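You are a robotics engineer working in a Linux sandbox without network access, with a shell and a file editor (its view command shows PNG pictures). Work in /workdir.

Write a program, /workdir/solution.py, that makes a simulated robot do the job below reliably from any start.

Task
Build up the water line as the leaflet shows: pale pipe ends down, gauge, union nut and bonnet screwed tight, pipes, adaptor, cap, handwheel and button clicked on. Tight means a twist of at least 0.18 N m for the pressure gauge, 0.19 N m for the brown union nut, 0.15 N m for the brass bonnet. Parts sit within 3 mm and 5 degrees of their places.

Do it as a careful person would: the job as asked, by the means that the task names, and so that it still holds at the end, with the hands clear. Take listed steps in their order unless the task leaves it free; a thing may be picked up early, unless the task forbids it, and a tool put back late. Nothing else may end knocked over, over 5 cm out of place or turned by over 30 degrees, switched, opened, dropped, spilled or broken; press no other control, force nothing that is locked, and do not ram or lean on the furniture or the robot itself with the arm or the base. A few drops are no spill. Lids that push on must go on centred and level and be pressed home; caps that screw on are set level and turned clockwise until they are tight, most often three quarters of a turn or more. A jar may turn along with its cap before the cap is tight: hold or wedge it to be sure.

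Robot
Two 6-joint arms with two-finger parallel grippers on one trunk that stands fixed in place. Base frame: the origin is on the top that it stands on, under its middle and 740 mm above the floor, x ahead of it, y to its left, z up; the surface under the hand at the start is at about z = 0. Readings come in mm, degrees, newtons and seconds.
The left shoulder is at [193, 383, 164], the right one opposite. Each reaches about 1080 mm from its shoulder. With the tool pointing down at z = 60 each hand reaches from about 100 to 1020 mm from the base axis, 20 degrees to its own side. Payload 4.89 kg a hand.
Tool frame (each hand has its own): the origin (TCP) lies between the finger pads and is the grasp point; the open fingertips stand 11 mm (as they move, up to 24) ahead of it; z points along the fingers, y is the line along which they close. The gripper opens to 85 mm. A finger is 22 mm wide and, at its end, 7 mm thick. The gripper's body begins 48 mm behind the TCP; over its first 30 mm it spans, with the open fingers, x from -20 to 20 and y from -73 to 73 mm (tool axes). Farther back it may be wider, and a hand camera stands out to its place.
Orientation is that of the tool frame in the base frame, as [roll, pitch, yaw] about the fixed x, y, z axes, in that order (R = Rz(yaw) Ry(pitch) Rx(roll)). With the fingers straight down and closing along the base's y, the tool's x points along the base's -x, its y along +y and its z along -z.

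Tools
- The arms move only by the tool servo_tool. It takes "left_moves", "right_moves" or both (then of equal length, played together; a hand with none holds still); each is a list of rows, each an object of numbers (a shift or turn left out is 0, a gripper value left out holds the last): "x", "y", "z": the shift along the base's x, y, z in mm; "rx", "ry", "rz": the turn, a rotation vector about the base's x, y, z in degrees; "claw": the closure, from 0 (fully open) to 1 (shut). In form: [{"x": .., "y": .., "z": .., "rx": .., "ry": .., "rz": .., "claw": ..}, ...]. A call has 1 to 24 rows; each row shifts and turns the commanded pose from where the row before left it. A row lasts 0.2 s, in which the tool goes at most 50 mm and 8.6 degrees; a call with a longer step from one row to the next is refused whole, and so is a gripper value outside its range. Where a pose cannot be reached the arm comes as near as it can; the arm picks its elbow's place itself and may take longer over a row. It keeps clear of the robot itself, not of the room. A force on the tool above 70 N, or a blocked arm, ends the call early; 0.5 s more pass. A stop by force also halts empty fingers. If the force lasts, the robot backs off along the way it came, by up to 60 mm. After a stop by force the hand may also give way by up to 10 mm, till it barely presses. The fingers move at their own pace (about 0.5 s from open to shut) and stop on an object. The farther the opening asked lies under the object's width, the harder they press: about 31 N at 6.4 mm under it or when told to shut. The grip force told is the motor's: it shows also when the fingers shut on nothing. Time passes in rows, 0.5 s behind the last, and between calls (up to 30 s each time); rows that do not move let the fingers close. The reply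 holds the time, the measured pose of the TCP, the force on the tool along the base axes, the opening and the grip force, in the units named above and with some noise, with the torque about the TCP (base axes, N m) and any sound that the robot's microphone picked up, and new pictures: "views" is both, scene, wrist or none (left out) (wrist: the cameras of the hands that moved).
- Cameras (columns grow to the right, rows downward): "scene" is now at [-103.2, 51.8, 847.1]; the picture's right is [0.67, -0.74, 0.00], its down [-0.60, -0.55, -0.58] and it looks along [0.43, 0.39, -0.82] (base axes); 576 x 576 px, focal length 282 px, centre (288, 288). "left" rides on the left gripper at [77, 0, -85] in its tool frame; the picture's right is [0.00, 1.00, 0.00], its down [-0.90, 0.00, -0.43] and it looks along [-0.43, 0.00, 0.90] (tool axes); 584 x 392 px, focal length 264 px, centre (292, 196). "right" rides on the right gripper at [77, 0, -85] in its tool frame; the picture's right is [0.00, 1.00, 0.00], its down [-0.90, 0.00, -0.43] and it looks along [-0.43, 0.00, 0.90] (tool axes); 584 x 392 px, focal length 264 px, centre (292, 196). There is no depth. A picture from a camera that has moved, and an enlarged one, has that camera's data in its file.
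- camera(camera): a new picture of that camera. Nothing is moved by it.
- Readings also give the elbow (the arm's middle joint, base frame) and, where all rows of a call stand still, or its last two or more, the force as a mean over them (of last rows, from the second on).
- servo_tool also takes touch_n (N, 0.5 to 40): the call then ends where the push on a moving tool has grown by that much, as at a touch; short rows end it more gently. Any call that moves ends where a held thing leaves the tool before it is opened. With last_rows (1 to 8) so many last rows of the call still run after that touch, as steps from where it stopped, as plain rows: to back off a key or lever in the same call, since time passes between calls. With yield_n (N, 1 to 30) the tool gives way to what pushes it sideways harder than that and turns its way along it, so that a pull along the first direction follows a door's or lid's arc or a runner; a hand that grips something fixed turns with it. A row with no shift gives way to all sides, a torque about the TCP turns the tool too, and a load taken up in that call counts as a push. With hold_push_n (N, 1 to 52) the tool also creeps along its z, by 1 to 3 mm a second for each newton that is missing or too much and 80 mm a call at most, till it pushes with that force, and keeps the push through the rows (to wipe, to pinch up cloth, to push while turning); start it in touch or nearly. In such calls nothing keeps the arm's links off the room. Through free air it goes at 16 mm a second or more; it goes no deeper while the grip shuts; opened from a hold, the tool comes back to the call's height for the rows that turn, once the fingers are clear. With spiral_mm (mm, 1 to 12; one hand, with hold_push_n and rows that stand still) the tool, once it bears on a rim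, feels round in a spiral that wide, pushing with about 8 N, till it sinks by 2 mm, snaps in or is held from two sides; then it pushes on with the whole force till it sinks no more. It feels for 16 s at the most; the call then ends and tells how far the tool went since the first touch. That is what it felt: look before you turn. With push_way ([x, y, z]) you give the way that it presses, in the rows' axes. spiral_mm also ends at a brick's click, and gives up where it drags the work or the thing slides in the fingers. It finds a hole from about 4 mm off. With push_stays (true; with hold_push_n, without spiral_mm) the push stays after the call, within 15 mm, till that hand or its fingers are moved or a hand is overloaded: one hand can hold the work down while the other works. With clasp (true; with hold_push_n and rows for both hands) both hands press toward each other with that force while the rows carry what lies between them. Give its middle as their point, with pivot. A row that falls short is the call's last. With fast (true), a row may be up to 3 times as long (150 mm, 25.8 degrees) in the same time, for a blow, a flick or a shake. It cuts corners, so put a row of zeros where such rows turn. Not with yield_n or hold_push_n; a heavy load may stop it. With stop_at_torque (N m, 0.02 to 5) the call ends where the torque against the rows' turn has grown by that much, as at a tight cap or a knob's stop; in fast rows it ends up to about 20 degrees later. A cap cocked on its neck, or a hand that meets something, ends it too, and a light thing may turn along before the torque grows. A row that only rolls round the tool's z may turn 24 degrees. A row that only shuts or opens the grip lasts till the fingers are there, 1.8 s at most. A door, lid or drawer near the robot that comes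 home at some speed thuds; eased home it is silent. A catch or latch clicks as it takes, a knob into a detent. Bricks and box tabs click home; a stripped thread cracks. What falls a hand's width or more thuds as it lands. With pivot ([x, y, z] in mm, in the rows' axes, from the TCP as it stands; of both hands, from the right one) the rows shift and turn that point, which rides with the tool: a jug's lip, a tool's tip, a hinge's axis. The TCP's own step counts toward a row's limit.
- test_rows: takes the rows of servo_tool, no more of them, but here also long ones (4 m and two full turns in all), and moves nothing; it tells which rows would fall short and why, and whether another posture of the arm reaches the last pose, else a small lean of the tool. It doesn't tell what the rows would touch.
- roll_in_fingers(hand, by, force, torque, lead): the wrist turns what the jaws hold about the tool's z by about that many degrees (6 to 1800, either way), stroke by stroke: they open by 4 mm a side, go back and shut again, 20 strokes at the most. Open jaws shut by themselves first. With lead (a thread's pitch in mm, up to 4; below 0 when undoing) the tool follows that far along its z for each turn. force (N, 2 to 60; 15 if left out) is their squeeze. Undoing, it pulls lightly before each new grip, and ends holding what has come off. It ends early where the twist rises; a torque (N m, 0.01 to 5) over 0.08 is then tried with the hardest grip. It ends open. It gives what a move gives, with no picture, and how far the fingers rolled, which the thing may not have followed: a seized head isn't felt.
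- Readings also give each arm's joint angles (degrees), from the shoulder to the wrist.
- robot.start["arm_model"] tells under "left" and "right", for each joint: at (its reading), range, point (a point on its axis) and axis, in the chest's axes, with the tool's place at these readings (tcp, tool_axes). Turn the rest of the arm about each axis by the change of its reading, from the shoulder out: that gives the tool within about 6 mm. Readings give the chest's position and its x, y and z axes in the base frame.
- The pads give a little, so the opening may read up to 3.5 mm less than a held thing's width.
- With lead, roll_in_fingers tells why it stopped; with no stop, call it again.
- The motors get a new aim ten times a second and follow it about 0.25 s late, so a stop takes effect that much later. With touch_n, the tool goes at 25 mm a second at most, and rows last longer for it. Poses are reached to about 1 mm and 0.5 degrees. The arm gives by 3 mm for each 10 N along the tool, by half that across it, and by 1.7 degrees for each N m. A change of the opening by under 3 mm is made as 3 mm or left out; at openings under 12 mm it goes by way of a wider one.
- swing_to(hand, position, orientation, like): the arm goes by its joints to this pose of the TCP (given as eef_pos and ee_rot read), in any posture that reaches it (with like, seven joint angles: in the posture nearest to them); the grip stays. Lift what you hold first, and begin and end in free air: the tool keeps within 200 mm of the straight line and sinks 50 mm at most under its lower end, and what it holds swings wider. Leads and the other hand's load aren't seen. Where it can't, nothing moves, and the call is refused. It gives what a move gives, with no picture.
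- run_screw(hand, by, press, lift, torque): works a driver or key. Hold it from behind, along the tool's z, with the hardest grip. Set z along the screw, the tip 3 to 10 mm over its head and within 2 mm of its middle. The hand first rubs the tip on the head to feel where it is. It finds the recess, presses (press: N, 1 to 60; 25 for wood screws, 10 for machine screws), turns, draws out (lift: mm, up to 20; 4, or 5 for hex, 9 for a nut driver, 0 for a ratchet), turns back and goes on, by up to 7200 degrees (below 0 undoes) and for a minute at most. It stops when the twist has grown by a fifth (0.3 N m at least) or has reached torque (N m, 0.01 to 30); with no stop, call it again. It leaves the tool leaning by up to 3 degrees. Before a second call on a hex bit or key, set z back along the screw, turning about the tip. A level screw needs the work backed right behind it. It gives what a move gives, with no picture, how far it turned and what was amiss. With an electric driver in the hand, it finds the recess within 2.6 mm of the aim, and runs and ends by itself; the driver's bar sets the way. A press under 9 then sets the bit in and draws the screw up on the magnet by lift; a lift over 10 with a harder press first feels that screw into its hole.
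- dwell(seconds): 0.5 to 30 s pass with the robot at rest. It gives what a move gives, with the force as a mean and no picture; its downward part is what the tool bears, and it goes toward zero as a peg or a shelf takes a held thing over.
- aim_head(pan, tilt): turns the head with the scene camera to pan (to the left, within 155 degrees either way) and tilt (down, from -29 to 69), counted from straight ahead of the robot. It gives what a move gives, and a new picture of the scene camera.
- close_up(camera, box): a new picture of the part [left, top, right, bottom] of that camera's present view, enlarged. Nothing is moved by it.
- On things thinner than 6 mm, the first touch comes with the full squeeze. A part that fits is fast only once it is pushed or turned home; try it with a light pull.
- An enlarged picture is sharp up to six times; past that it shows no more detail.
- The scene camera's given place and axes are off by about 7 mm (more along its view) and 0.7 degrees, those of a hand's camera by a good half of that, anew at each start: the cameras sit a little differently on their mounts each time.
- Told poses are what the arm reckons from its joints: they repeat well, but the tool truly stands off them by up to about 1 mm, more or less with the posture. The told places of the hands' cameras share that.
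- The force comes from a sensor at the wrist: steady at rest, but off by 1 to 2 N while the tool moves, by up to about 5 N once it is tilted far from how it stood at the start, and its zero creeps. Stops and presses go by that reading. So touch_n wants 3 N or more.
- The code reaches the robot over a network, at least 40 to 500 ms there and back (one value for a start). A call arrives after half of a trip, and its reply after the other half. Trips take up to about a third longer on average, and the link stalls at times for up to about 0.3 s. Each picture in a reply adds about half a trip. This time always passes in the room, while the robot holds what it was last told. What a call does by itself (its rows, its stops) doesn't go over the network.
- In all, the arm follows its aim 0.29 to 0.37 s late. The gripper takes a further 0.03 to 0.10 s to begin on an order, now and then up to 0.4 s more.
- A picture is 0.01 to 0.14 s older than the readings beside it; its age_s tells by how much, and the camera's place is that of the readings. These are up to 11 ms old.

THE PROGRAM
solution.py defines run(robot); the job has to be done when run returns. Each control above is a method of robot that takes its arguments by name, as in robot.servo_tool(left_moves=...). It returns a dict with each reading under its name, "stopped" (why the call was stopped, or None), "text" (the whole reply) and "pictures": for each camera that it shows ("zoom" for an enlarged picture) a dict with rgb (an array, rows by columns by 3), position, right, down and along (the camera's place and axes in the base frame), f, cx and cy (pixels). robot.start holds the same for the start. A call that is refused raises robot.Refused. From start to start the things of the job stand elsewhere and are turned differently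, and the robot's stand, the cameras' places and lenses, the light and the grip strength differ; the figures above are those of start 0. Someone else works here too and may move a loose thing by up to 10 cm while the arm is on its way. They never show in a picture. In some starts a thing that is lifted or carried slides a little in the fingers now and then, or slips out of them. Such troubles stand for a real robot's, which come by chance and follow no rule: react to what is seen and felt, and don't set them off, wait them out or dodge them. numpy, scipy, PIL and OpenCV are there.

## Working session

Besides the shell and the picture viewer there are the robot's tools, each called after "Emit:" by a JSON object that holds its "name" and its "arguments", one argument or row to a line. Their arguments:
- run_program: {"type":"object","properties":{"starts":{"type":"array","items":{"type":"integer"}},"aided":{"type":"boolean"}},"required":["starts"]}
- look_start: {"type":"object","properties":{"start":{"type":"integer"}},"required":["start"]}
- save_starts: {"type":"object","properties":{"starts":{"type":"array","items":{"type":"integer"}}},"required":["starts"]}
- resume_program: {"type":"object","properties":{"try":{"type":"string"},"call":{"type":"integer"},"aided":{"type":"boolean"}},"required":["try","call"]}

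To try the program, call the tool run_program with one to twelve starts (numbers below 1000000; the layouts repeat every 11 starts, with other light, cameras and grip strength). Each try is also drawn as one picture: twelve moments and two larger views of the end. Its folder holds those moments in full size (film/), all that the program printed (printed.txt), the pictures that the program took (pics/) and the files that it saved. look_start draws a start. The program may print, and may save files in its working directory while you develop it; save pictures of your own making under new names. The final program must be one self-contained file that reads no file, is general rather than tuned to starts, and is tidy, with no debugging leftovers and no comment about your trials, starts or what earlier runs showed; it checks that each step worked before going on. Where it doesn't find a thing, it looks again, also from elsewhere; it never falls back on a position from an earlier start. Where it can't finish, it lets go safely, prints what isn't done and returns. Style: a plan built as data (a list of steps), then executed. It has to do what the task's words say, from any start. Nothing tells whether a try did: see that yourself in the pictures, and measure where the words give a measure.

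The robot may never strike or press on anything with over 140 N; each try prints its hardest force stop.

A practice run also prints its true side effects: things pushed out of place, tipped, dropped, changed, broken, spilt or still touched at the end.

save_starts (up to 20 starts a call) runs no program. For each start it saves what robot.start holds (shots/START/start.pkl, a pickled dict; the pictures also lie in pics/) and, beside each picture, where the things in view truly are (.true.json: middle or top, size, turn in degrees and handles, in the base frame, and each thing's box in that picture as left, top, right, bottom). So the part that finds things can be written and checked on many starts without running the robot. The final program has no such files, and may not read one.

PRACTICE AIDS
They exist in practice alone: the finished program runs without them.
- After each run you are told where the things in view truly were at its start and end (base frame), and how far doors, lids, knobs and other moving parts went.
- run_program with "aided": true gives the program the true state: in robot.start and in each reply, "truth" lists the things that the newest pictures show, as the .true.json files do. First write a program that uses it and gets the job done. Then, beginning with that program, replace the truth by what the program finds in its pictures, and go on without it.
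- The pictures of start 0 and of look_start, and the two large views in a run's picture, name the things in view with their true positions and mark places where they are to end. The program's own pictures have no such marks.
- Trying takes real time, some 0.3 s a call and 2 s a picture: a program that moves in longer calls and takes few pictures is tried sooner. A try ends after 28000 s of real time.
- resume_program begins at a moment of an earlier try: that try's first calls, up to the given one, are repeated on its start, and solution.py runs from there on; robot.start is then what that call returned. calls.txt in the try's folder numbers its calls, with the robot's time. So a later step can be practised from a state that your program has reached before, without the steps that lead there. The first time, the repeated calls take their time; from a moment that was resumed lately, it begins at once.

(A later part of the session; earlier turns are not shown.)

```bash
cd /workdir; cat src/60_plan.py src/62_chart.py src/65_grip.py
```

```text
# ---------------------------------------------------------------- keeping clear

class Bench:
    """What stands on the bench: a height map of the fixed things, and the poses of the parts."""

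    CELL = 2.0
    SIZE = (480, 1100)
    ORIGIN = np.array([-150.0, -1100.0])
    TALLEST = 280

    def __init__(self, bases):
        self.bases = bases
        self.level = 0.0
        self.manifold = None
        self.others = np.full(self.SIZE, self.TALLEST, np.int16)      # heights of all that is no part of the job
        self.places = {}
        self.fitted = []
        self.idle = np.empty((0, 4))      # balls that fill the arm which stands still

    @cached_property
    def cells(self):
        """The middle of each cell."""
        return (lattice(*map(np.arange, self.SIZE)).reshape(*self.SIZE, 2) + 0.5) * self.CELL + self.ORIGIN

    def index(self, points):
        cells = np.clip((points[..., :2] - self.ORIGIN) / self.CELL, 0, np.array(self.SIZE) - 1).astype(int)
        return cells[..., 0], cells[..., 1]

    def port(self, port):
        return self.manifold @ port.frame

    def on_board(self, places, margin=0):
        return (np.abs((places - self.manifold[:2, 3]) @ self.manifold[:2, :2]) < np.add(BOARD[:2], margin)).all(-1)

    def ground(self, places):
        """The points of the bench's top, or of the board's, at these places."""
        return np.c_[places, self.level + BOARD[2] * self.on_board(places)]

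    def built(self):
        """The cells under the manifold's board and under the arms' bases."""
        return np.any([self.on_board(self.cells, 4)] + [norm(self.cells - base[:2]) < 88 for base in self.bases], 0)

    def solids(self, but):
        """The ports and the fitted parts, each as (shape, pose), but for one."""
        return [(port.shape, self.port(port)) for port in PORTS if port is not but] \
            + [(part.shape, self.places[part]) for part in self.fitted if part is not but]

    def covered(self, margin):
        """The cells under the parts, or within a margin of them."""
        cells = np.zeros(self.SIZE, np.uint8)
        for part, frame in self.places.items():
            cv2.fillConvexPoly(cells, cv2.convexHull(np.column_stack(self.index(apply(frame, part.skin))[::-1])), 1)
        return cv2.dilate(cells, disc_kernel(margin)) > 0

    def columns(self, finished=False):
        """The ports and what is on them, now or in the end, as upright columns (x, y, top, radius)."""
        ports = [(*self.port(port)[:2, 3], *((self.level + port.finished, 27) if finished else (port.RIM, port.outer)))
                 for port in PORTS if self.manifold is not None]
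        parts = [(*apply(frame, part.shape.height * UP), part.shape.radius)
                 for part, frame in self.places.items() if frame[2, 3] > self.level + 50 and lean(frame) < 20]
        return np.reshape(ports + parts, (-1, 4))

    def heights(self, without=(), finished=False):
        """The height of each cell, without some parts, and if so asked with room for the finished line."""
        heights = self.others.copy()
        solids = [apply(frame, part.skin) for part, frame in self.places.items() if part not in without]
        if self.manifold is not None:
            solids += [disc(column[3]) + column[:3] for column in self.columns(finished)[:len(PORTS)]]
            solids += [apply(self.manifold, lattice(np.arange(-w, w + 1), np.arange(-l, l + 1), [h]))
                       for w, l, h in (BOARD, RUN)]
        for points in solids:
            np.maximum.at(heights, self.index(points), np.rint(points[:, 2] - self.level).astype(np.int16))
        return heights


@cache
def disc(radius):
    points = lattice(*[np.linspace(-radius, radius, int(1.4 * radius) + 2)] * 2, [0])
    return points[norm(points) <= radius]


def disc_kernel(radius):
    return cv2.getStructuringElement(cv2.MORPH_ELLIPSE, (2 * int(radius / Bench.CELL) + 1,) * 2)


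class Planner:
    """Tells which postures are clear of the bench's things and of the robot itself, and finds ways between them."""

    WIDEST = 44
    OVERHEAD = (700, 570)      # the room that is farther ahead and higher than this is not seen, and not entered
    DRAWN_IN = (-8, 86, 78, 90)      # the four middle joints with the hand high up, near the shoulder
    EFFORT = np.array([1.5, 1.5, 1.0, 0.8, 0.8, 0.5])

    def __init__(self, arm, bench, without=(), finished=False):
        self.arm, self.bench = arm, bench
        grown = [bench.heights(without, finished)]
        for count in range(self.WIDEST):
            form = cv2.MORPH_CROSS if count % 2 else cv2.MORPH_RECT
            grown.append(cv2.dilate(grown[-1], cv2.getStructuringElement(form, (3, 3))))
        self.grown, self.columns = np.stack(grown), bench.columns(finished)
        pans = np.arange(-180.0, 181)
        barred = pans[arm.upper_gap(np.c_[pans, np.zeros((len(pans), 5))], self.columns) < 2]
        self.pans = barred[barred < 0].max(initial=-180), barred[barred > 0].min(initial=180)

    def top(self, points, radius):
        """The greatest height within a radius of each point."""
        steps = np.minimum(np.rint(np.asarray(radius) / self.bench.CELL), self.WIDEST).astype(int)
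        return self.grown[(steps, *self.bench.index(points))] + self.bench.level

    def _balls_clear(self, centres, radii):
        above = [centres[..., 2] - depth * radii > self.top(centres, width * radii)
                 for width, depth in ((0.5, 1), (0.85, 0.87), (1, 0.53))]
        return np.all(above + [norm(np.maximum(self.OVERHEAD - centres[..., ::2], 0)) > radii], (0, 2))

    def clear(self, joints, opening, margin, load=None, under=0.7):
        """Which rows of joint values keep this margin; fingers and load keep only 'under' to what lies below."""
        result = (joints[:, 0] > self.pans[0]) & (joints[:, 0] < self.pans[1])
        result[result] = self.arm.self_gap(joints[result], opening) > 1.5 * margin - 5
        if result.any():
            frames, hand = self.arm.tool(joints[result]), hand_balls(opening)
            tips = pad_points(opening) if load is None else np.r_[pad_points(opening), load]
            tips, centres = apply_all(frames, tips), apply_all(frames, hand[:, :3])
            result[result] = (tips[..., 2] - under > self.top(tips, margin)).all(1) \
                & self._balls_clear(centres, hand[:, 3] + margin) \
                & self._balls_clear(self.arm.link_balls(joints[result]), np.array(Arm.LINK + margin))
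            result[result] = (gaps(self.arm.body(joints[result], opening), self.bench.idle) > margin) \
                & (self.arm.upper_gap(joints[result], self.columns) > 2)
        return result

    def in_sight(self, eyes, joints, target, nearest):
        """Which camera places see a target past the things farther than 'nearest' from it, and past the arm."""
        line = target + np.linspace(0, 1, 40)[:, None] * (eyes[:, None] - target)
        hidden = (line[..., 2] < self.top(line, 6)) & (norm((line - target)[..., :2]) > nearest)
        return ~(hidden | self.arm.covers(joints, line)).any(1)

    def rate(self, stops, opening, start=None):
        """The cost of each series of tool poses (first axis: the series): infinite unless all of it is clear."""
        count, length = stops.shape[:2]
        joints = self.arm.joints(stops.reshape(-1, 4, 4)).reshape(count, length, 6)
        passing = np.abs(np.diff(joints, axis=1)).max((1, 2), initial=0) < 60
        cost = np.full(count, np.inf)
        for margin, price in ((2, 60), (4, 25), (8, 8), (14, 0)):
            for stop in range(length):
                passing[passing] = self.clear(joints[passing, stop], opening, margin)
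            cost[passing] = price
        cost += np.maximum(0, np.abs(joints[..., 4] - 90).max(1) - 45)
        cost += 100 * (np.abs(joints[:, :, None] - self.arm.halts).max(3) < 10).any(1).sum(1)
        if start is not None:
            cost += 0.03 * np.abs(joints[:, -1] - start) @ self.EFFORT
        return np.nan_to_num(cost, nan=np.inf, posinf=np.inf)

    def between(self, start, end):
        """Joint values along the direct way, close enough to be checked and to be sent as rows."""
        tcp = self.arm.tool(np.linspace(start, end, 5))[:, :3, 3]
        count = max(np.abs(end - start).max() / 3, norm(np.diff(tcp, axis=0)).sum() / 12)
        return np.linspace(start, end, int(count) + 2)[1:]

    def way(self, start, goal, opening, load=None):
        """Joint values along a clear way, or None. It leads by raised and halfway poses where it has to."""
        ends = self.arm.tool(np.array([start, goal]))
        stops = [pose((0, 0, rise)) @ end for end in ends for rise in (30, 70, 120, 190)]
        stops += [end @ along(-back) for end in ends for back in (50, 110)]
        drawn_in = np.linspace(start, goal, 3)
        drawn_in[:, 1:5] = self.DRAWN_IN
        nodes = np.r_[[start, goal], self.arm.joints(stops), drawn_in]
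        random = np.random.default_rng(0)
        for margin, extra in ((16, 6), (8, 20), (4, 40), (2, 60)):
            blend = start + random.uniform(0, 1, (extra, 1)) * (goal - start)
            frames = self.arm.tool(blend)
            frames[:, :3, 3] += random.uniform([-40, -90, 20], [160, 90, 220], (extra, 3))
            nodes = np.r_[nodes, self.arm.joints(frames)]
            nodes = nodes[np.isfinite(nodes[:, 0])]
            way = self._search(nodes, opening, load, margin)
            if way is not None:
                return way
        return None

    def _search(self, nodes, opening, load, margin):
        """The cheapest chain of direct ways from the first node to the second."""
        tcp = self.arm.tool(nodes)[:, :3, 3]
        usable = self.clear(nodes, opening, margin, load, margin)
        usable[1] = True
        lengths = norm((nodes[:, None] - nodes) * self.EFFORT) + 0.2 * norm(tcp[:, None] - tcp)
        queue, reached = [(0.0, 0.0, 0, 0)], {}
        while queue:
            _, cost, node, parent = heapq.heappop(queue)
            if node in reached:
                continue
            piece = self.between(nodes[parent], nodes[node]) if node else np.empty((0, 6))
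            if node and not self._piece_clear(piece, tcp[:2], opening, load, margin):
                continue
            reached[node] = np.r_[reached.get(parent, piece), piece]
            if node == 1:
                return reached[node]
            for other in np.flatnonzero(usable):
                total = cost + lengths[node, other] + 3
                heapq.heappush(queue, (total + lengths[other, 1], total, other, node))
        return None

    def _piece_clear(self, piece, ends, opening, load, margin):
        """The margin holds along the way; close to the two ends, which are given, a small one does."""
        tight = piece[~self.clear(piece, opening, margin, load, margin)]
        near = norm(self.arm.tool(tight)[:, None, :3, 3] - ends).min(1) < 45
        return near.all() and self.clear(tight, opening, 1.5, load).all()


# ---------------------------------------------------------------- charting the bench

def climb(rate, row, step):
    """The best site near a row of x, y, z and heading, with its rating."""
    for share in (1, 0.6, 0.3):
        rows = row + lattice([-1, 0, 1], [-1, 0, 1], [0], [-1, 0, 1] if step[3] else [0]) * step * share
        ratings = rate(sites(rows))
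        row = rows[ratings.argmax()]
    return float(ratings.max()), row


def likely_rests(rate, shape, spots, count):
    """For each way that a shape can rest, its best few poses near the spots, best first: (rating, pose)."""
    found = []
    for rest in shape.rests if len(spots) else ():
        resting, turn = shape.resting(rest), 30 * (0 < rest < 180)
        headings = np.arange(0, 360, turn or 360)
        rows = np.c_[np.repeat(spots, len(headings), 0), np.tile(headings, len(spots))]
        frames = sites(rows) @ resting
        ratings = np.concatenate([rate(shape, some, 3) for some in np.array_split(frames, len(rows) // 500 + 1)])
        for _ in range(count):
            best = ratings.argmax()
            ratings[norm(frames[:, :3, 3] - frames[best, :3, 3]) < 0.7 * shape.reach] = -1
            rating, row = climb(lambda frames: rate(shape, frames @ resting, 1.5), rows[best],
                                np.array([2.5, 2.5, 0, 0.3 * turn]))
            found.append((rating, sites([row])[0] @ resting))
    return sorted(found, key=lambda candidate: -candidate[0])


def find_manifold(view):
    """The manifold's likeliest pose in a view, by the colours of its board, its run and its valve: (rating, pose)."""
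    sides, lengthwise = np.array([-1, 1]), np.linspace(-125, 125, 9)
    marks = [("wood", lattice(30 * sides, lengthwise, [BOARD[2]])),
             ("brown", lattice([-4, 4], [-22, 0, 22, 72, 95, 118], [48])),
             ("brass", lattice([-6, 0, 6], [-112, -95, -78], [48])),
             ("bench", np.r_[lattice(56 * sides, lengthwise, [0]), lattice([-25, 25], 156 * sides, [0])])]

    def rate(frames):
        fits = [view.pick(view.fits, MATERIALS.index(name), view.project(apply_all(frames, points)))
                for name, points in marks]
        return np.prod([0.05 + fit.mean(1) for fit in fits], 0)

    rows = lattice(np.arange(150, 650, 12), view.eye[1] + np.arange(-480, 480, 12), [0], np.arange(0, 360, 12))
    likely = rows[np.argsort(-rate(sites(rows)))[:8]]
    rating, row = max((climb(rate, row, np.array([6, 6, 0, 5])) for row in likely), key=lambda end: end[0])
    return rating, sites([row])[0]


def opened(mask, radius):
    return cv2.morphologyEx(mask, cv2.MORPH_OPEN, disc_kernel(radius))


def overlap(part, frame, other, other_frame):
    """Whether one of two parts has its middle over the other."""
    first = apply(frame, [[0, 0, 0], [0.01, 0, part.shape.height]])[:, :2]
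    second = apply(other_frame, [[0, 0, 0], [0.01, 0, other.shape.height]])[:, :2]
    return segment_distance(first.mean(0), *second) < other.shape.radius \
        or segment_distance(second.mean(0), *first) < part.shape.radius


def doubted(part, frame, doubts):
    """How often a part was sought in this place in vain."""
    return sum(part is other and overlap(part, frame, other, place) for other, place in doubts)


class Chart:
    """Reads from views of the bench where the parts rest and how tall all else is."""

    LEVELS = (3, 7, 12, 18, 25, 33, 42, 52, 64, 78, 94, 112, 134, 160, 190, 230, Bench.TALLEST)

    def __init__(self, bench, views):
        self.bench, self.views = bench, views
        bare = [cv2.erode(np.uint8(view.fits[0] == 255), np.ones((3, 3))) for view in views]
        self.solid = [np.all([view.project_plane(mask, bench.level + level) == 0 for view, mask in zip(views, bare)], 0)
                      for level in self.LEVELS]
        self.taken = self.solid[0] & ~bench.built()
        low = np.uint8((self.solid[1] | self.solid[2]) & ~bench.built())
        small = opened(low - opened(low, 36), 2)
        self.loose = cv2.morphologyEx(small, cv2.MORPH_CLOSE, disc_kernel(20)) > 0

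    def others(self, known):
        """The heights of what rises from the cells that no view shows bare, the known cells left out."""
        footprint = cv2.dilate(opened(np.uint8(self.taken & ~known), 2), disc_kernel(4)) * ~known
        heights, rising = np.zeros(Bench.SIZE, np.int16), footprint
        for solid, above in zip(self.solid, self.LEVELS[1:]):
            rising = cv2.dilate(rising, disc_kernel(4)) * footprint * solid
            heights[rising > 0] = above
        return np.minimum(heights, self.ceiling(footprint))

    def ceiling(self, footprint):
        """What no view can tell: things beside the bases are low, and the long ones at the far side are easels."""
        ahead = self.bench.cells[..., 0]
        easels = cv2.morphologyEx(footprint, cv2.MORPH_OPEN, np.ones((1, 151))) * (np.abs(ahead - 585) < 130) > 0
        depth = ahead - np.maximum.accumulate(np.where(easels, -np.inf, ahead), 0)
        ceiling = np.where(easels, 12 + EASEL_SLOPE * depth, Bench.TALLEST)
        return np.where(ahead < self.bench.bases[0][0], Bench.TALLEST / 2, ceiling).astype(np.int16)

    def rate(self, shape, frames, tolerance):
        """A shape's likeness in the views that show it best, lessened where the bench round it isn't bare."""
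        ratings = np.sort([view.likeness(shape, frames, tolerance) for view in self.views], 0)
        points, materials = shape.look(frames, 1e6 * UP, lambda points: points[:, :2])[:2]
        crowding = np.mean(self.taken[self.bench.index(points)], 1, where=materials == 0)
        return np.array([0.25, 0.35, 0.4]) @ ratings[-3:] * (1 - 0.6 * crowding)

    def spots(self, shape, cells, ground):
        """Places among these cells, on ground of this height, where some views show much of a shape's colours."""
        height = self.bench.level + ground + 12
        layers = [view.project_plane(view.fits[shape.main].max(0), height) for view in self.views]
        hints = np.sort(layers, 0)[-2] * (self.solid[1] | self.solid[2])
        likely = cells & (cv2.GaussianBlur(hints, (0, 0), 0.4 * shape.reach / Bench.CELL) > 40)
        stride = int(np.clip(shape.reach / 8 + 0.5, 2, 4))
        return self.bench.ground(self.bench.cells[::stride, ::stride][likely[::stride, ::stride]])

    def offers(self, part, doubts):
        """The likely poses of a part on the bench and on the board, as (rating, part, pose)."""
        ledges = self.bench.on_board(self.bench.cells) & ~self.bench.on_board(self.bench.cells, (RUN[0] - BOARD[0], 1))
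        for cells, ground, count, trust in ((self.loose, 0, 5, 1.0), (ledges, BOARD[2], 2, 0.75)):
            for rating, frame in likely_rests(self.rate, part.shape, self.spots(part.shape, cells, ground), count):
                yield rating * trust * 0.6 ** doubted(part, frame, doubts), part, frame


def assign(offers):
    """Gives each part the best of its offers, and no two the same place."""
    chosen = {}
    for rating, part, frame in sorted(offers, key=lambda offer: -offer[0]):
        taken = any(overlap(part, frame, other, place) for _, other, place in chosen.values())
        if rating > 0.2 and part not in chosen and not taken:
            chosen[part] = rating, part, frame
    return list(chosen.values())


# ---------------------------------------------------------------- grips

PLAY = 12           # how much wider than a part the jaws open
STANDOFF = 75       # from how far the hand looks at a part before it goes in to grip
STEEPEST = 66       # the greatest slant of the tool


@dataclass(frozen=True, eq=False)
class Grip:
    frame: np.ndarray      # the tool's pose in the part's frame
    width: float
    cost: float = 0.0


def fitting_grip(part):
    """The grip from straight above, in which a part is fitted."""
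    width = part.bands[0][2]
    return Grip(along(part.tips + fingertips(width)) @ FINGERS_DOWN, width)


@cache
def slanted_grips(part):
    """The sound ways to hold a part across its axis, at any slant to it; long contact near its middle is best."""
    grips, skin = [], part.shape.skin(3)
    spots = ((0, 2), (0, 5), (0, 9), (0, 14), (-7, 3.5), (7, 3.5))      # on the pad: aside, and back from its tip
    for rank, (low, high, width) in enumerate(part.bands):
        tip = fingertips(width)
        line = lattice([0], [0], np.arange(low, high + 0.1, 0.5))
        stations = np.r_[low - 6, np.linspace(low, high, min(7, int((high - low) / 3) + 2)), high + 3, high + 6]
        for angle, station, (aside, depth) in product(np.arange(-180, 180, 7.5), stations, spots):
            frame = along(station) @ FINGERS_DOWN @ pitch(angle) @ pose((aside, 0, depth - tip))
            contact, body = apply(invert(frame), line), apply(invert(frame), skin)
            held = line[(np.abs(contact[:, 0]) < 9.5) & (contact[:, 2] < tip - 2) & (contact[:, 2] > tip - 30), 2]
            in_the_way = (np.abs(body[:, 1]) > width / 2 + 0.6) & (np.abs(body[:, 0]) < 12.5) & (body[:, 2] < tip + 1)
            if len(held) < 5 or in_the_way.any() or body[:, 2].min() < -42:
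                continue
            overhang = abs(np.clip(part.shape.weight, held[0], held[-1]) - part.shape.weight)
            scant = 1.5 * max(0, 18 - np.ptp(held)) + 8 * max(0, min(5, high - low) - np.ptp(held))
            grips.append(Grip(frame, width, scant + overhang + 30 / depth + abs(aside) + 8 * rank))
    return sorted(grips, key=lambda grip: grip.cost)


def end_grips(part):
    """The ways to hold a short part that lies by its two ends."""
    length = part.shape.height
    return [Grip(along(length / 2) @ pitch(90) @ spin(side) @ along(depth - fingertips(length)), length, 50 - depth)
            for side in (90, -90) for depth in (4, 8) if length < 60]


def above_bench(tool, grip, gap=3, aloft=0):
    """Whether the hand, in this pose and grip, keeps off a bare top at height zero; aloft it may slant more."""
    return slant(tool) < STEEPEST + 0.6 * aloft and lowest_of_hand(tool, grip.width) > gap


@dataclass(frozen=True, eq=False)
class Righting:
    """A way to bring a part nearer to standing upright with one grip."""
    effort: float          # of this and of all that has to follow
    release: np.ndarray    # the pose over a bare top in which the part is let go
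    drop: float            # how far over the top that is
    rest: int              # the lean to which it then falls
    grip: Grip = None      # one that will do, in the frame of Shape.resting


@cache
def rightings(part, rest):
    """The rightings for a part that rests at this lean, best first. It is let go aloft only where it has to be."""
    shape, resting, found = part.shape, part.shape.resting(rest), []
    grips = [Grip(spin(turn) @ grip.frame, grip.width, grip.cost) for grip in slanted_grips(part) for turn in (0, 180)]
    grips = [grip for grip in grips if above_bench(resting @ grip.frame, grip)]
    grips.sort(key=lambda grip: grip.cost + 0.3 * slant(resting @ grip.frame))
    for leaning in {*range(0, rest, 5), *shape.rests}:
        falls = shape.settles[max(0, leaning - 7):leaning + 8]
        if np.ptp(falls) or falls[0] >= rest or (falls[0] and not rightings(part, falls[0])):
            continue
        effort = 1 + abs(leaning - falls[0]) / 50 + (rightings(part, falls[0])[0].effort if falls[0] else 0)
        for drop in (0, 6, 14, 24, 34, 44):
            release = along(drop) @ shape.resting(leaning)
            grip = next((grip for grip in grips if above_bench(release @ grip.frame, grip, aloft=drop)), None)
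            if grip:
                found.append(Righting(effort + drop / 8 + grip.cost / 100, release, drop, falls[0], grip))
                if not drop:
                    break
    return sorted(found, key=lambda righting: righting.effort)
```

```bash
cd /workdir; cat src/70_hand.py src/75_scout.py
```

```text
# ---------------------------------------------------------------- the hand

def stitch(upper, lower):
    """One picture of two, with their exposures evened out along the seam."""
    gain = np.median((upper[-1] + 1.0) / (lower[0] + 1.0)) ** 0.5
    return np.vstack([upper / gain, lower * gain]).astype(np.float32)


class Hand:
    """Moves one hand and takes its pictures."""

    def __init__(self, robot, side):
        self.robot, self.side = robot, side
        self.arm = Arm(side, robot.start)
        self.reading = robot.start
        self.aim = self.pose        # the commanded pose, which the hand stands off while it presses
        self.mount = np.eye(4)      # how the camera truly sits, from where it is told to
        self.snaps = 0              # in how many moves a snap was heard
        self.tone = None            # the bench's hue in this camera
        self.first = self._view(robot.start["pictures"][side])

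    def read(self, name):
        return np.array(self.reading[f"{self.side}_{name}"], float)

    @property
    def pose(self):
        turn = Rotation.from_euler("xyz", self.read("ee_rot"), degrees=True)
        return pose(self.read("eef_pos"), turn.as_rotvec(degrees=True))

    @property
    def joints(self):
        return np.delete(self.read("joint angles"), 2)

    @property
    def opening(self):
        return float(self.read("width"))

    def twist(self, centre):
        """The torque on the hand about the upright line through a point, in N m."""
        return float(self.read("moment")[2] + np.cross(self.pose[:3, 3] - centre, self.read("ft_force"))[2] / 1000)

    def servo(self, rows, **options):
        """Sends rows (shift and turn) and tells whether the call was stopped early."""
        moves = [row if isinstance(row, dict) else dict(zip(("x", "y", "z", "rx", "ry", "rz"), map(float, row)))
                 for row in rows]
        self.reading = self._call("servo_tool", **{f"{self.side}_moves": moves}, **options)
        self.snaps += any(line.startswith("heard") and "snap" in line for line in self.reading["text"].splitlines())
        stopped, short = self.reading["stopped"] or "", "out of reach" in self.reading["text"]
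        if stopped or short or "hold_push_n" in options:
            self.aim = self.pose
        else:
            for row in rows:
                if not isinstance(row, dict):
                    self.aim = pose(self.aim[:3, 3] + row[:3], row[3:]) @ pose(-self.aim[:3, 3]) @ self.aim
        if stopped and "asked" not in stopped and "spiral_mm" not in options:
            raise Trouble("the move " + stopped.split(";")[0])
        if short:
            self.arm.halts = np.r_[self.arm.halts, [self.joints]]
            raise Shortfall("the arm fell short of its way")
        return bool(stopped)

    def follow(self, frames, step=45.0, rest=0, **options):
        """Goes through these poses, at most 'step' a row, and rests for some rows; tells whether it was stopped."""
        rows, last = [], self.aim
        for frame in frames:
            change = difference(last, frame)
            count = int(max(norm(change[:3]) / step, norm(change[3:]) / 8.4)) + 1
            rows += [change / count] * count
            last = frame
        rows += [np.zeros(6)] * rest
        return any(self.servo(rows[first:first + 24], **options) for first in range(0, len(rows), 24))

    def travel(self, way, step=45.0):
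        """Follows a planned way, with as few rows as keep to it."""
        frames, kept, last = self.arm.tool(way), [], self.aim
        for frame, following in zip(frames, frames[1:]):
            change = difference(last, following)
            if norm(change[:3]) > step or norm(change[3:]) > 8.3:
                kept.append(frame)
                last = frame
        self.follow(kept + [frames[-1]], step, rest=2)
        miss = difference(self.pose, frames[-1])
        self.aim = self.pose
        if norm(miss[:3]) > 6 or norm(miss[3:]) > 3:
            raise Shortfall("the arm fell short of its way")

    def settle(self, frame, step=45.0):
        """Goes to a pose in free air; the next move starts from where the hand truly came to rest."""
        self.follow([frame], step, rest=1)
        self.aim = self.pose
        if norm(difference(self.aim, frame)[:3]) > 4:
            raise Shortfall("the arm fell short of its pose")

    def grip(self, opening):
        self.servo([{"claw": float(np.clip(1 - opening / 85, 0, 1))}])

    def holds(self, width):
        """Whether the fingers press on something about so wide."""
        return self.read("grasp_force") > 2 and 0.55 * width < self.opening < width + 5

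    def press(self, depth, force):
        """Goes straight down, slowly, till it presses with a force; tells whether it came to that."""
        return self.follow([along(-depth) @ self.aim], 1.0, rest=1, touch_n=force)

    def lens(self, tool):
        """The camera with the tool in this pose."""
        first = self.first
        return Lens(tool @ invert(first.tool) @ first.told @ self.mount, first.focal, first.centre, first.size,
                    tool, self.opening)

    def facing(self, eye, target, heading):
        """The tool's pose that turns the camera from a place toward a target, with the fingers to this heading."""
        ahead = unit(np.subtract(target, eye))
        right = unit(np.cross(spin(heading)[:3, 0], ahead))
        camera = pose(eye)
        camera[:3, :3] = np.column_stack([right, np.cross(ahead, right), ahead])
        return camera @ invert(self.lens(np.eye(4)).frame)

    def panorama(self):
        """The whole view at twice the sharpness, from four enlarged quarters."""
        width, height = self.first.size // 2
        tiles = [[self._zoom([x, y, x + width, y + height]) for x in (0, width)] for y in (0, height)]
        rows = [stitch(*(tile["rgb"].swapaxes(0, 1) for tile in row)).swapaxes(0, 1) for row in tiles]
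        return self._view({**tiles[0][0], "rgb": np.uint8(np.minimum(stitch(*rows) + 0.5, 255))})

    def look(self, target=None, radius=None):
        """A picture: the whole view, or enlarged to hold a ball about a target."""
        if target is None:
            return self._view(self._call("camera", camera=self.side)["pictures"][self.side])
        whole = self.lens(self.pose)
        ray = unit(target - whole.eye) @ whole.frame[:3, 2]
        half = np.clip(radius * whole.scale(target) / ray / whole.size[1], 1 / 12, 1 / 2) * whole.size
        centre = np.clip(whole.project(target), half, whole.size - half)
        return self._view(self._zoom(np.r_[centre - half, centre + half]))

    def _call(self, control, **arguments):
        try:
            return getattr(self.robot, control)(**arguments)
        except self.robot.Refused as refusal:
            raise Trouble(str(refusal)) from refusal

    def _zoom(self, box):
        return self._call("close_up", camera=self.side, box=np.rint(box).astype(int).tolist())["pictures"]["zoom"]

    def _view(self, picture):
        return View(picture, self.mount, self.pose, self.opening)


# ---------------------------------------------------------------- looking and measuring

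class Scout:
    """Finds things and measures them with the camera of the working hand, and moves the hands through free air."""

    NARROW = 14      # the opening at which the fingers hide least
    HIGH = 450       # the camera's height over the bench in a survey

    def __init__(self, robot):
        self.hand, self.other = Hand(robot, "left"), Hand(robot, "right")
        self.bench = Bench([self.hand.arm.shoulder, self.other.arm.shoulder])
        self.found = []       # (rating, part, pose) of the loose parts, as last charted
        self.doubts = []      # (part, pose) that a close look did not bear out

    def change_hands(self):
        self.hand, self.other = self.other, self.hand
        self.bench.idle = self.other.arm.body([self.other.joints], self.other.opening)[0]

    @contextmanager
    def other_hand(self):
        """Makes the idle hand the working one for a while."""
        self.change_hands()
        try:
            yield self.hand
        finally:
            self.change_hands()

    def planner(self, without=()):
        return Planner(self.hand.arm, self.bench, without)

    def go(self, frame, load=None, opening=None):
        """Brings the hand to a pose by a clear way; the fingers go to an opening at the end where that is safer."""
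        hand = self.hand
        if opening is not None and opening < hand.opening:
            hand.grip(opening)
        goal = hand.arm.joints([frame])[0]
        way = self.planner().way(hand.joints, goal, hand.opening, load) if np.isfinite(goal[0]) else None
        if way is None:
            raise Trouble("there is no clear way for the arm")
        hand.travel(way, 45 if load is None else 30)
        if opening is not None and opening > hand.opening + 1:
            hand.grip(opening)

    def back_off(self):
        """Draws the empty hand back along its fingers till it is clear of everything."""
        hand = self.hand
        tools = hand.pose @ np.array([along(-back) for back in range(0, 100, 15)])
        joints = hand.arm.joints(tools)
        clear = self.planner().clear(joints, hand.opening, 6, under=30) | ~np.isfinite(np.roll(joints[:, 0], -1))
        if not clear[0]:
            hand.grip(hand.opening + 6)
            with suppress(Shortfall):
                hand.follow([tools[clear.argmax() or -1]], 12, rest=1)

    def park(self):
        """Takes the hand high up and out to its own side."""
        base = self.hand.arm.shoulder
        tools = sites([[base[0] + 240, base[1] + out * np.sign(base[1]), Bench.TALLEST + 90, 0] for out in (340, 150)])
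        tools = tools @ FINGERS_DOWN
        self.go(tools[np.isfinite(self.planner().rate(tools[:, None], self.hand.opening)).argmax()])

    def visit(self, target, slope, distance, headings):
        """Turns the camera on a target, at a slope from straight down, along the first heading that is free."""
        hand, planner = self.hand, self.planner()
        stations = lattice(distance + np.array([0, 60, 130]), headings)
        eyes = np.array([apply(pose(target) @ spin(heading) @ pitch(-slope), far * UP) for far, heading in stations])
        tools = np.array([hand.facing(eye, target, heading) for eye, heading in zip(eyes, stations[:, 1])])
        costs = planner.rate(tools[:, None], hand.opening)
        costs[~planner.in_sight(eyes, hand.arm.joints(tools), target, 35) | (costs > 70)] = np.inf
        costs += 4 * np.arange(len(tools))
        if np.isfinite(costs.min()):
            self.go(tools[costs.argmin()])
        return np.isfinite(costs.min())

    def panorama(self):
        """A painted view of the bench; the first of each camera tells it the bench's hue."""
        hand, view = self.hand, self.hand.panorama()
        if hand.tone is None:
            hand.tone = view.find_tone(lattice(np.arange(160, 490, 8), np.arange(-720, 720, 8), [0]))
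        view.paint(hand.tone)
        return view

    def begin(self):
        """Takes both hands up and aside, finds the manifold, calibrates the camera on it and charts the bench."""
        bench = self.bench
        for hand in (self.hand, self.other):
            with suppress(Shortfall):
                hand.settle(along(max(0, Bench.TALLEST + 70 - hand.pose[2, 3])) @ hand.pose)
            hand.grip(self.NARROW)
            hand.mount = np.eye(4)
        for _ in range(2):
            self.change_hands()
            self.park()
        view, guess = self.spot_manifold()
        guess = locate(Rims, [view], guess, [10, 10, 5, 0, 0, 3], [16, 16, 6, 0, 0, 5], tolerance=1.3)[0]
        bench.manifold = along(-guess[2, 3]) @ guess
        views = [view] + self.survey(10, bench.manifold[:3, 3])
        self.calibrate(views, 14)
        bench.others = Chart(bench, views).others(bench.built())
        self.calibrate(views + self.view_ports(), 4)
        self.chart(views)

    def spot_manifold(self):
        """Looks down before each arm in turn till the manifold shows on its side; that arm stays the working one."""
        for ahead in (280, 280, 400, 400):
            below = self.hand.arm.shoulder * [1, 1, 0] + [ahead, 0, 0]
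            self.go(self.hand.facing(below + (self.HIGH + 30) * UP, below, 0))
            view = self.panorama()
            rating, guess = find_manifold(view)
            if rating > 0.25 and guess[1, 3] * below[1] > 0:
                return view, guess
            self.park()
            self.change_hands()
        raise Trouble("the manifold is not to be seen")

    def survey(self, count, middle, focus=None):
        """Views from high up that show each place round a middle, and most of all a focus, from several sides."""
        hand = self.hand
        hand.grip(self.NARROW)
        marks = lattice(np.arange(40, 641, 60), middle[1] + np.arange(-480, 481, 60), [10])
        weights = np.ones(len(marks)) if focus is None else 1 + 8 * np.exp(-(norm(marks - focus) / 90) ** 2)
        eyes = lattice(np.arange(140, 641, 100), middle[1] + np.arange(-500, 501, 100), [self.HIGH])
        tools = np.array([hand.facing(eye, (eye + lean_in * (middle - eye)) * [1, 1, 0], heading)
                          for eye in eyes for lean_in in (0, 0.4) for heading in range(0, 360, 45)])
        tools = tools[self.planner().rate(tools[:, None], hand.opening) < 15]
        joints, lenses = hand.arm.joints(tools), [hand.lens(tool) for tool in tools]
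        sights = np.array([lens.eye - marks for lens in lenses])
        lines = marks + np.linspace(0.1, 0.9, 7)[:, None, None] * sights[:, None]
        hidden = hand.arm.covers(joints, lines.reshape(len(tools), -1, 3)).reshape(lines.shape[:3]).any(1)
        worth = np.array([lens.sees(marks) for lens in lenses]) * ~hidden * (self.HIGH / norm(sights)) ** 3
        chosen = []
        for _ in range(count):
            chosen.append((worth @ weights).argmax())
            alike = np.minimum(1, norm(unit(sights) - unit(sights[chosen[-1]])) / 0.6)
            worth = worth * (1 - np.minimum(1, 1.5 * worth[chosen[-1]] ** 0.25) * (1 - 0.7 * alike))
        views = []
        while chosen:
            nearest = min(chosen, key=lambda index: np.abs(joints[index] - hand.joints) @ Planner.EFFORT)
            chosen.remove(nearest)
            self.go(tools[nearest])
            views.append(self.panorama())
        return views

    def view_ports(self):
        """Close views of the ports' rims from several sides."""
        middle, views = apply(self.bench.manifold, Port.middle), []
        for heading, slope, distance in ((0, 10, 260), (90, 40, 200), (150, 10, 230), (-90, 40, 200),
                                         (-150, 20, 200), (0, 5, 170)):
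            if self.visit(middle, slope, distance, heading + np.array([0, 15, -15, 30, -30])):
                views += [self.hand.look(apply(self.bench.port(port), port.middle), 34) for port in PORTS]
        return views

    def calibrate(self, views, error):
        """Works out how the camera sits and where the manifold stands, from views in which it may be so far off."""
        hand, bench = self.hand, self.bench
        mount, manifold, values = hand.mount, bench.manifold, np.zeros(10)

        def adopt(values):
            hand.mount = mount @ pose(values[:3], values[3:6])
            bench.manifold = manifold @ pose(values[6:9], values[9] * UP)
            bench.level = bench.manifold[2, 3]
            for view in views:
                view.frame = view.told @ hand.mount

        def residuals(values):
            adopt(values)
            misfits = [view.misfit(apply(bench.manifold, points), *match) for view, points, match in seen]
            return np.concatenate(misfits + [values[:3] / 5, 2 * values[3:6], [bench.level]])

        for reach, distance in ((error, 1.5), (4, 1.5), (0, 1), (0, 0.6), (0, 0.6)):
            seen = []
            for view in views:
                edges, found = visible_edges(Rims, bench.manifold, view), bench.manifold
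                if len(edges[0]) > 50:
                    if reach:
                        found = locate(Rims, [view], found, [20, 20, 0, 0, 0, 0], [reach, reach, 0, 0, 0, 0],
                                       view.frame, tolerance=0.8)[0]
                    seen.append((view, edges[0], view.match(*placed(found, edges), distance)))
            fit = least_squares(residuals, values, loss="soft_l1", f_scale=distance / 3)
            values = fit.x
            adopt(values)
        if np.median(np.abs(fit.fun)) > 0.4:
            raise Trouble("the manifold's ports can't be made out")

    def chart(self, views, anew=True):
        """Reads where the loose parts rest and how tall all else is: anew, or to add to what is known."""
        bench, chart = self.bench, Chart(self.bench, views)
        offers = [offer for part in PARTS if part not in bench.fitted for offer in chart.offers(part, self.doubts)]
        self.found = assign(offers if anew else offers + self.found)
        bench.places = {part: bench.places[part] for part in bench.fitted}
        bench.places |= {part: frame for _, part, frame in self.found}
        others = chart.others(bench.built() | bench.covered(6))
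        bench.others = others if anew else np.minimum(others, bench.others)

    def seek(self, part, focus):
        """Charts the bench anew, best round a focus, and on to both sides; tells whether a part showed clearly."""
        middle = self.bench.manifold[:3, 3]
        inward = np.array([0, -450 * np.sign(middle[1]), 0])
        for count, centre, anew in ((11, middle, True), (8, middle + inward, False), (8, middle - inward, False)):
            self.chart(self.survey(count, centre, focus if anew else None), anew)
            if any(found is part and rating > 0.33 for rating, found, _ in self.found):
                return True
        return False

    def chart_approach(self):
        """Adds to the chart how tall things are between the manifold and the arm that stands aside from it."""
        bench = self.bench
        views = self.survey(6, bench.manifold[:3, 3] * [1, 0.5, 1] + self.hand.arm.shoulder * [0, 0.5, 0])
        bench.others = np.minimum(bench.others, Chart(bench, views).others(bench.built()))

    def close_views(self, target, radius):
        """Ever better sets of views of a place: the one from here, then from one, two and three other sides."""
        yield [self.hand.look(target, radius)]
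        views = []
        for heading in (0, 120, 240):
            if self.visit(target, 25, 190, heading + np.array([0, 20, -20, 40, -40])):
                views.append(self.hand.look(target, radius))
                yield views

    def make_out(self, part, views):
        """A part's pose in close views, near where the chart has it, and the share of its edges that were found."""
        bench, shape, charted = self.bench, part.shape, self.bench.places[part]
        middle, others = apply(charted, shape.middle), bench.solids(part)
        if middle[2] > bench.level + 52:
            return locate(shape, views, charted, [1, 1, 2, 2, 2, 0], [3, 3, 0, 0, 0, 0], others=others)

        def rate(*arguments):
            return np.mean([view.likeness(*arguments) for view in views], 0)

        views[-1].paint(self.hand.tone)
        spots = bench.ground([middle[:2]]) + steps([18, 18, 0], 3)
        likely = likely_rests(rate, shape, spots, 1)
        guesses = [guess for rating, guess in likely if rating >= 0.6 * likely[0][0]]
        fits = []
        for guess in guesses + [charted]:
            swing = np.degrees(5 / shape.reach) * (0 < round(lean(guess)) < 180)
            frame, support = locate(shape, views, guess, [5, 5, 0, 0, 0, swing], [5, 5, 0, 0, 0, swing], others=others)
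            rating = rate(shape, frame[None], 1.5)[0]
            merit = support + rating + 0.06 * (abs(lean(frame) - lean(charted)) < 10)
            fits.append((merit, frame, support * (rating > 0.15)))
        return max(fits, key=lambda fit: fit[0])[1:]

    def measure(self, part):
        """Measures a part from close by, from more sides as long as there is doubt, and corrects the chart."""
        charted = self.bench.places[part]
        middle = apply(charted, part.shape.middle)
        for views in self.close_views(middle, part.shape.reach + 21):
            frame, support = self.make_out(part, views)
            if support > 0.7 - 0.04 * len(views) and unit(views[0].eye - middle)[2] > 0.62:
                break
        if support < 0.5:
            self.doubts.append((part, charted))
            raise Trouble(f"the {part.name} is not where it was")
        self.bench.places[part] = spun_like(frame, charted) if abs(frame[2, 2]) > 0.9 else frame

    def in_hand(self, part, held, width):
        """How a part truly sits in the fingers, in which it may have slid or swung, unless they hide it."""
        hand, shape, tool = self.hand, part.shape, self.hand.pose
        view = hand.look(apply(tool @ held, shape.middle), shape.reach + 12)
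        if len(visible_edges(shape, tool @ held, view)[0]) < 35:
            return held
        squashed = tool @ np.diag([1, hand.opening / width if part.soft else 1, 1, 1])
        centred, sideways = pose((0, -apply(held, shape.middle)[1], 0)) @ held, abs(tool[2, 0])
        frame, support = locate(shape, [view], squashed @ centred, [0.5 + 2.5 * sideways, 0.4, 3, 0.3, 0.7, 0.3],
                                [6 + 8 * sideways, 1, 14, 0, 25, 0], tool)
        if support < 0.45:
            raise Trouble(f"the {part.name} can't be made out in the fingers")
        frame = invert(squashed) @ frame
        return pose(frame[:3, 3], Rotation.from_matrix(frame[:3, :3]).as_rotvec(degrees=True))

    def receiver(self, guide, held):
        """Where the top of a port or of a fitted part truly stands, seen past a held (shape, pose)."""
        bench = self.bench
        model, frame = (guide, bench.port(guide)) if guide in PORTS else (guide.shape, bench.places[guide])
        view = self.hand.look(apply(frame, guide.shape.height * UP), 28)
        found, support = locate(model, [view], frame, [1, 1, 0, 0, 0, 0], [3, 3, 0, 0, 0, 0],
                                others=[held] + bench.solids(guide))
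        return (found if support > 0.5 else frame)[:2, 3]

    def on_line(self, part, guess, *bounds):
        """A part's pose on the line, from two sides, and the share of its edges that were found.

        It is sought within each of the bounds (aside, up and down, tilt) in turn, till it shows clearly.
        """
        middle, views, fits = apply(guess, part.shape.middle), [], []
        for slope, headings in ((30, (0, 30, -30, 60, -60, 150, -150)),
                                (60, (90, -90, 120, -120, 60, -60, 0, 30, -30, 150, -150))):
            if self.visit(middle, slope, 190, headings):
                views.append(self.hand.look(middle, part.shape.reach + 6 + bounds[-1][1]))
        if not views:
            raise Trouble(f"the {part.name} can't be looked at")
        for aside, upward, tilt in bounds:
            reach = np.array([aside, aside, upward, tilt, tilt, 0])
            fits.append(locate(part.shape, views, guess, reach / 2, reach, others=self.bench.solids(part),
                               tolerance=0.3 + 0.1 * aside))
            if fits[-1][1] > 0.7:
                return fits[-1]
        return fits[0]
```

```bash
cd /workdir; cat src/80_carry.py
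```

```text
# ---------------------------------------------------------------- taking and carrying

class Porter:
    """Takes parts off the bench, carries them and stands them up."""

    CRAMPED = 50      # the cost of a take that leaves hardly any room
    DRAG = 26         # how far a part is drawn at a time

    def __init__(self, scout):
        self.scout, self.bench = scout, scout.bench
        self.part = self.grip = self.held = None      # what is in the fingers, and its pose in the tool frame

    @property
    def hand(self):
        return self.scout.hand

    @property
    def frame(self):
        """The pose of the held part."""
        return self.hand.pose @ self.held

    def takes(self, part, grips, turns=None):
        """The clear ways to take a part where it rests, cheapest first: (cost, grip, turn about the part's axis)."""
        frame, planner = self.bench.places[part], self.scout.planner([part])
        turns = np.arange(0, 360, 15 if abs(frame[2, 2]) > 0.9 else 180) if turns is None else turns
        turned = frame @ np.array([spin(turn) for turn in turns])
        backs = np.array([along(-back) for back in (0, 15, 40, STANDOFF)])
        found = []
        for width in {grip.width for grip in grips}:
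            options = [(grip, turn, tool) for grip in grips if grip.width == width
                       for turn, tool in zip(turns, turned @ grip.frame) if slant(tool) < STEEPEST]
            if options:
                tools = np.array([tool for _, _, tool in options])[:, None]
                stops = np.concatenate([along(12) @ tools, tools @ backs], 1)
                costs = planner.rate(stops, width + PLAY, self.hand.joints)
                found += [(cost + grip.cost, grip, turn) for cost, (grip, turn, _) in zip(costs, options)]
        return sorted((take for take in found if np.isfinite(take[0])), key=lambda take: take[0])

    def any_takes(self, part):
        """The same for grips at any slant; where room is scarce, finer turns and the part's ends are tried too."""
        takes = self.takes(part, slanted_grips(part))
        if takes and takes[0][0] < self.CRAMPED:
            return takes
        return self.takes(part, slanted_grips(part) + end_grips(part), np.arange(0, 360, 5))

    def effort(self, part):
        """The cost of the easiest way to take a part."""
        takes = self.takes(part, [fitting_grip(part)]) if lean(self.bench.places[part]) < 20 else []
        takes = takes or self.any_takes(part)
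        return takes[0][0] if takes else np.inf

    def take(self, part, grip, turn):
        """Looks at the part from close by and grips it; doesn't if that look shows that the grip won't do."""
        hand, scout, places = self.hand, self.scout, self.bench.places
        planned = places[part] @ spin(turn) @ grip.frame
        scout.go(planned @ along(-STANDOFF), opening=grip.width + PLAY)
        scout.measure(part)
        tool = places[part] @ spin(turn) @ grip.frame
        if norm(difference(planned, tool)[3:]) > 15 or not self.takes(part, [grip], [turn]):
            return False
        scout.go(tool @ along(10 - STANDOFF), opening=grip.width + PLAY)
        if hand.follow([tool], 5, rest=1, touch_n=7):
            raise Trouble(f"the fingers met something at the {part.name}")
        hand.grip(grip.width - part.squeeze)
        if not hand.holds(grip.width):
            scout.doubts.append((part, places[part]))
            raise Trouble(f"the fingers missed the {part.name}")
        self.part, self.grip, self.held = part, grip, invert(hand.pose) @ places.pop(part) @ spin(turn)
        return True

    def lift(self):
        """Lifts what is held straight up, as far as is clear."""
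        hand, rises = self.hand, np.arange(10, 61, 10)
        tools = np.array([along(rise) @ hand.aim for rise in rises])
        clear = self.scout.planner().clear(hand.arm.joints(tools), hand.opening, 2)
        with suppress(Shortfall):
            if hand.follow([tools[0]], 4, touch_n=8):
                self.let_go()
                raise Trouble("what was gripped is fast")
            hand.settle(tools[max(0, np.cumprod(clear).sum() - 1)], 12)

    def carry(self, targets, rises):
        """Brings the part over the best of these poses of it; the hand must be clear at each rise over that pose."""
        def best():
            stops = np.array([along(rise) for rise in rises]) @ (targets @ invert(self.held))[:, None]
            costs = self.scout.planner().rate(stops, self.grip.width + PLAY, self.hand.joints)
            if not np.isfinite(costs).any():
                raise Trouble(f"there is no room for the hand with the {self.part.name}")
            return targets[costs.argmin()]

        self.lift()
        for _ in range(3):
            target, expected = best(), self.held
            self.scout.go(along(rises[-1]) @ target @ invert(self.held), apply(self.held, self.part.shape.skin(6)))
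            self.held = self.scout.in_hand(self.part, self.held, self.grip.width)
            change = difference(expected, self.held)
            if norm(change[:3]) < 4 and norm(change[3:]) < 3:
                return target
        raise Trouble(f"the {self.part.name} doesn't stay put in the fingers")

    def let_go(self):
        """Opens the fingers and draws them back."""
        self.bench.places[self.part] = self.frame
        self.hand.grip(self.grip.width + PLAY)
        self.part = None
        with suppress(Shortfall):
            self.hand.follow([self.hand.aim @ along(-50)], 12, rest=1)

    def set_down(self, target, righting):
        """Lowers the held part to a pose on the bench, till it touches, or to one just over it, and lets go."""
        hand, part = self.hand, self.part
        tool = target @ invert(self.held)
        hand.settle(along(25) @ tool, 15)
        if not hand.follow([along(0 if righting.drop else 4) @ tool], 4, rest=1, touch_n=4) and not righting.drop:
            hand.press(10, 3)
        if self.frame[2, 3] > target[2, 3] + 5:
            raise Trouble(f"the {part.name} met something over its spot")
        self.let_go()
        self.bench.places[part] = target @ invert(righting.release) @ part.shape.resting(righting.rest)

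    def put_away(self):
        """Lays what is held on a free spot, however it sits in the fingers."""
        hand, part = self.hand, self.part
        self.lift()
        load, start = apply(self.held, part.shape.skin(6)), hand.pose
        lowest = min(lowest_of_hand(start, self.grip.width + PLAY), apply(start, load)[:, 2].min())
        shifts = [[*spot, self.bench.level - lowest, heading]
                  for spot in self.free_spots(part, start[:2, 3]) for heading in range(0, 360, 30)]
        tools = sites(np.reshape(shifts, (-1, 4))) @ pose(-start[:3, 3] * [1, 1, 0]) @ start
        stops = np.stack([along(4) @ tools, tools @ along(-50), along(50) @ tools], 1)
        costs = self.scout.planner().rate(stops, self.grip.width + PLAY, hand.joints)
        if np.isfinite(costs).any():
            self.scout.go(stops[costs.argmin(), -1], load)
            start = stops[costs.argmin(), -1]
            lowest = self.bench.level + 50
        with suppress(Shortfall):
            hand.follow([along(self.bench.level - lowest - 10) @ start], 3, touch_n=3)
        self.let_go()

    def free_spots(self, part, near):
        """Some places for a part near another, with room to take it from above even when the line is finished."""
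        planner, grip = Planner(self.hand.arm, self.bench, [part], finished=True), fitting_grip(part)
        spots = self.bench.cells[::5, ::5].reshape(-1, 2)
        offset = spots - self.hand.arm.shoulder[:2]
        spots = spots[(norm(offset) > 260) & (norm(offset) < 600) & (offset[:, 0] > 60)]
        room = sum(planner.top(spots, radius) < self.bench.level + 3 for radius in (40, 50, 60, 72))
        cost = np.where(room > 0, norm(spots - near) - 50 * room, np.inf)
        chosen = []
        while len(chosen) < 12 and np.isfinite(cost.min()):
            spot = spots[cost.argmin()]
            tools = sites([[*spot, self.bench.level, heading] for heading in range(0, 360, 30)]) @ grip.frame
            easy = np.sum(planner.rate(tools[:, None], grip.width + PLAY) < 15) > 2
            chosen += [spot] * int(easy)
            cost[norm(spots - spot) < (50 + 10 * len(chosen) if easy else 25)] = np.inf
        return chosen

    def plan_standing(self, part, takes):
        """A righting, a take for it, and poses on free spots to which it brings the part; or else a plain move."""
        shape, now = part.shape, part.shape.settles[round(lean(self.bench.places[part]))]
        spots = self.free_spots(part, self.bench.places[part][:2, 3])
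        rows = [[*spot, self.bench.level, heading] for spot in spots for heading in range(0, 360, 30)]
        stands, planner = sites(np.reshape(rows, (-1, 4))), self.scout.planner([part])

        def rate(frame, grip):
            tools = stands @ frame @ grip.frame
            stops = np.stack([tools, tools @ along(-35), tools @ along(-STANDOFF), along(30) @ tools], 1)
            return planner.rate(stops, grip.width + PLAY) + np.arange(len(stands)) / 6

        for righting in rightings(part, now)[:10] + [Righting(0, shape.resting(now), 0, now)]:
            onward = rate(shape.resting(righting.rest), rightings(part, righting.rest)[0].grip) if righting.rest else 0
            sound = ((cost, grip, turn, side) for cost, grip, turn in takes for side in (0, 180)
                     if above_bench(righting.release @ spin(side) @ grip.frame, grip, 0, righting.drop))
            plans = []
            for cost, grip, turn, side in islice(sound, 40):
                costs = rate(righting.release @ spin(side), grip) + onward
                if np.isfinite(costs).any():
                    turned = Grip(spin(side) @ grip.frame, grip.width)
                    plans.append((cost + costs.min(), turned, turn - side, stands[costs < costs.min() + 12]))
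            if plans:
                return righting, *min(plans, key=lambda plan: plan[0])[1:]
        raise Trouble(f"the {part.name} can't be gripped where it lies")

    def stand(self, part):
        """Stands a part up on a free spot, or brings it a step nearer to that."""
        takes = self.any_takes(part)
        if not takes:
            return self.drag(part)
        righting, grip, turn, stands = self.plan_standing(part, takes)
        if self.take(part, grip, turn):
            self.set_down(self.carry(stands @ righting.release, (1, 40)), righting)

    def plan_dragging(self, part):
        """Where the shut fingertips can press on a part's top, and a free shift from there toward open room."""
        planner, skin = self.scout.planner([part]), apply(self.bench.places[part], part.skin)
        shifts = self.DRAG * sites(lattice([0], [0], [0], np.arange(0, 360, 15)))[:, :3, 0]
        path = skin[::5] + np.linspace(0.2, 1, 5)[:, None, None, None] * shifts[:, None]
        blocked = np.mean(planner.top(path, 0) > np.maximum(path[..., 2] + 2, planner.top(skin[::5], 0)), (0, 2))
        crowding = np.mean([planner.top(skin.mean(0) + shifts, part.shape.radius + gap) for gap in range(4, 60, 8)], 0)
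        top = skin[skin[:, 2] > skin[:, 2].max() - 1]
        tools = np.array([spin(heading) @ FINGERS_DOWN @ pose(turn=turn)
                          for heading in range(0, 360, 15) for turn in steps([40, 40, 0], 20)])
        tips = apply_all(tools, pad_points(0))
        tools[:, :3, 3] = -np.mean(tips, 1, where=tips[..., 2:] < tips[..., 2:].min(1, keepdims=True) + 1)
        for shift in shifts[np.argsort(crowding + 5000 * blocked)][:8]:
            for lead in (0, 1):
                pressing = pose(top[norm(top - skin.mean(0) - lead * shift).argmin()]) @ tools
                stops = np.array([pose(shift), np.eye(4), pose(shift + 25 * UP), along(25)]) @ pressing[:, None]
                costs = planner.rate(stops, 0, self.hand.joints) + np.array([slant(tool) for tool in tools])
                if np.isfinite(costs.min()):
                    return pressing[costs.argmin()], shift
        raise Trouble(f"the {part.name} can't be reached where it lies")

    def drag(self, part):
        """Draws a part out of a place where it can't be gripped."""
        hand, scout, places = self.hand, self.scout, self.bench.places
        hand.grip(scout.NARROW)
        if not scout.visit(apply(places[part], part.shape.middle), 15, 210, range(0, 360, 30)):
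            scout.doubts.append((part, places[part]))
            raise Trouble(f"the {part.name} can't be looked at")
        scout.measure(part)
        tool, shift = self.plan_dragging(part)
        scout.go(along(25) @ tool, opening=0)
        hand.press(32, 3)
        hand.servo([np.r_[shift / 8, 0, 0, 0]] * 8, hold_push_n=3, push_way=[0, 0, -1])
        hand.settle(along(25) @ hand.pose, 8)
        places[part] = pose(0.8 * shift) @ places[part]

    def fetch(self, part):
        """Takes a part in its fitting grip; where it can't be, it is first stood up on a free spot."""
        for _ in range(8):
            takes = self.takes(part, [fitting_grip(part)]) if lean(self.bench.places[part]) < 20 else []
            if takes and self.take(part, *takes[0][1:]):
                return
            if not takes:
                self.stand(part)
        raise Trouble(f"the {part.name} can't be stood up")
```

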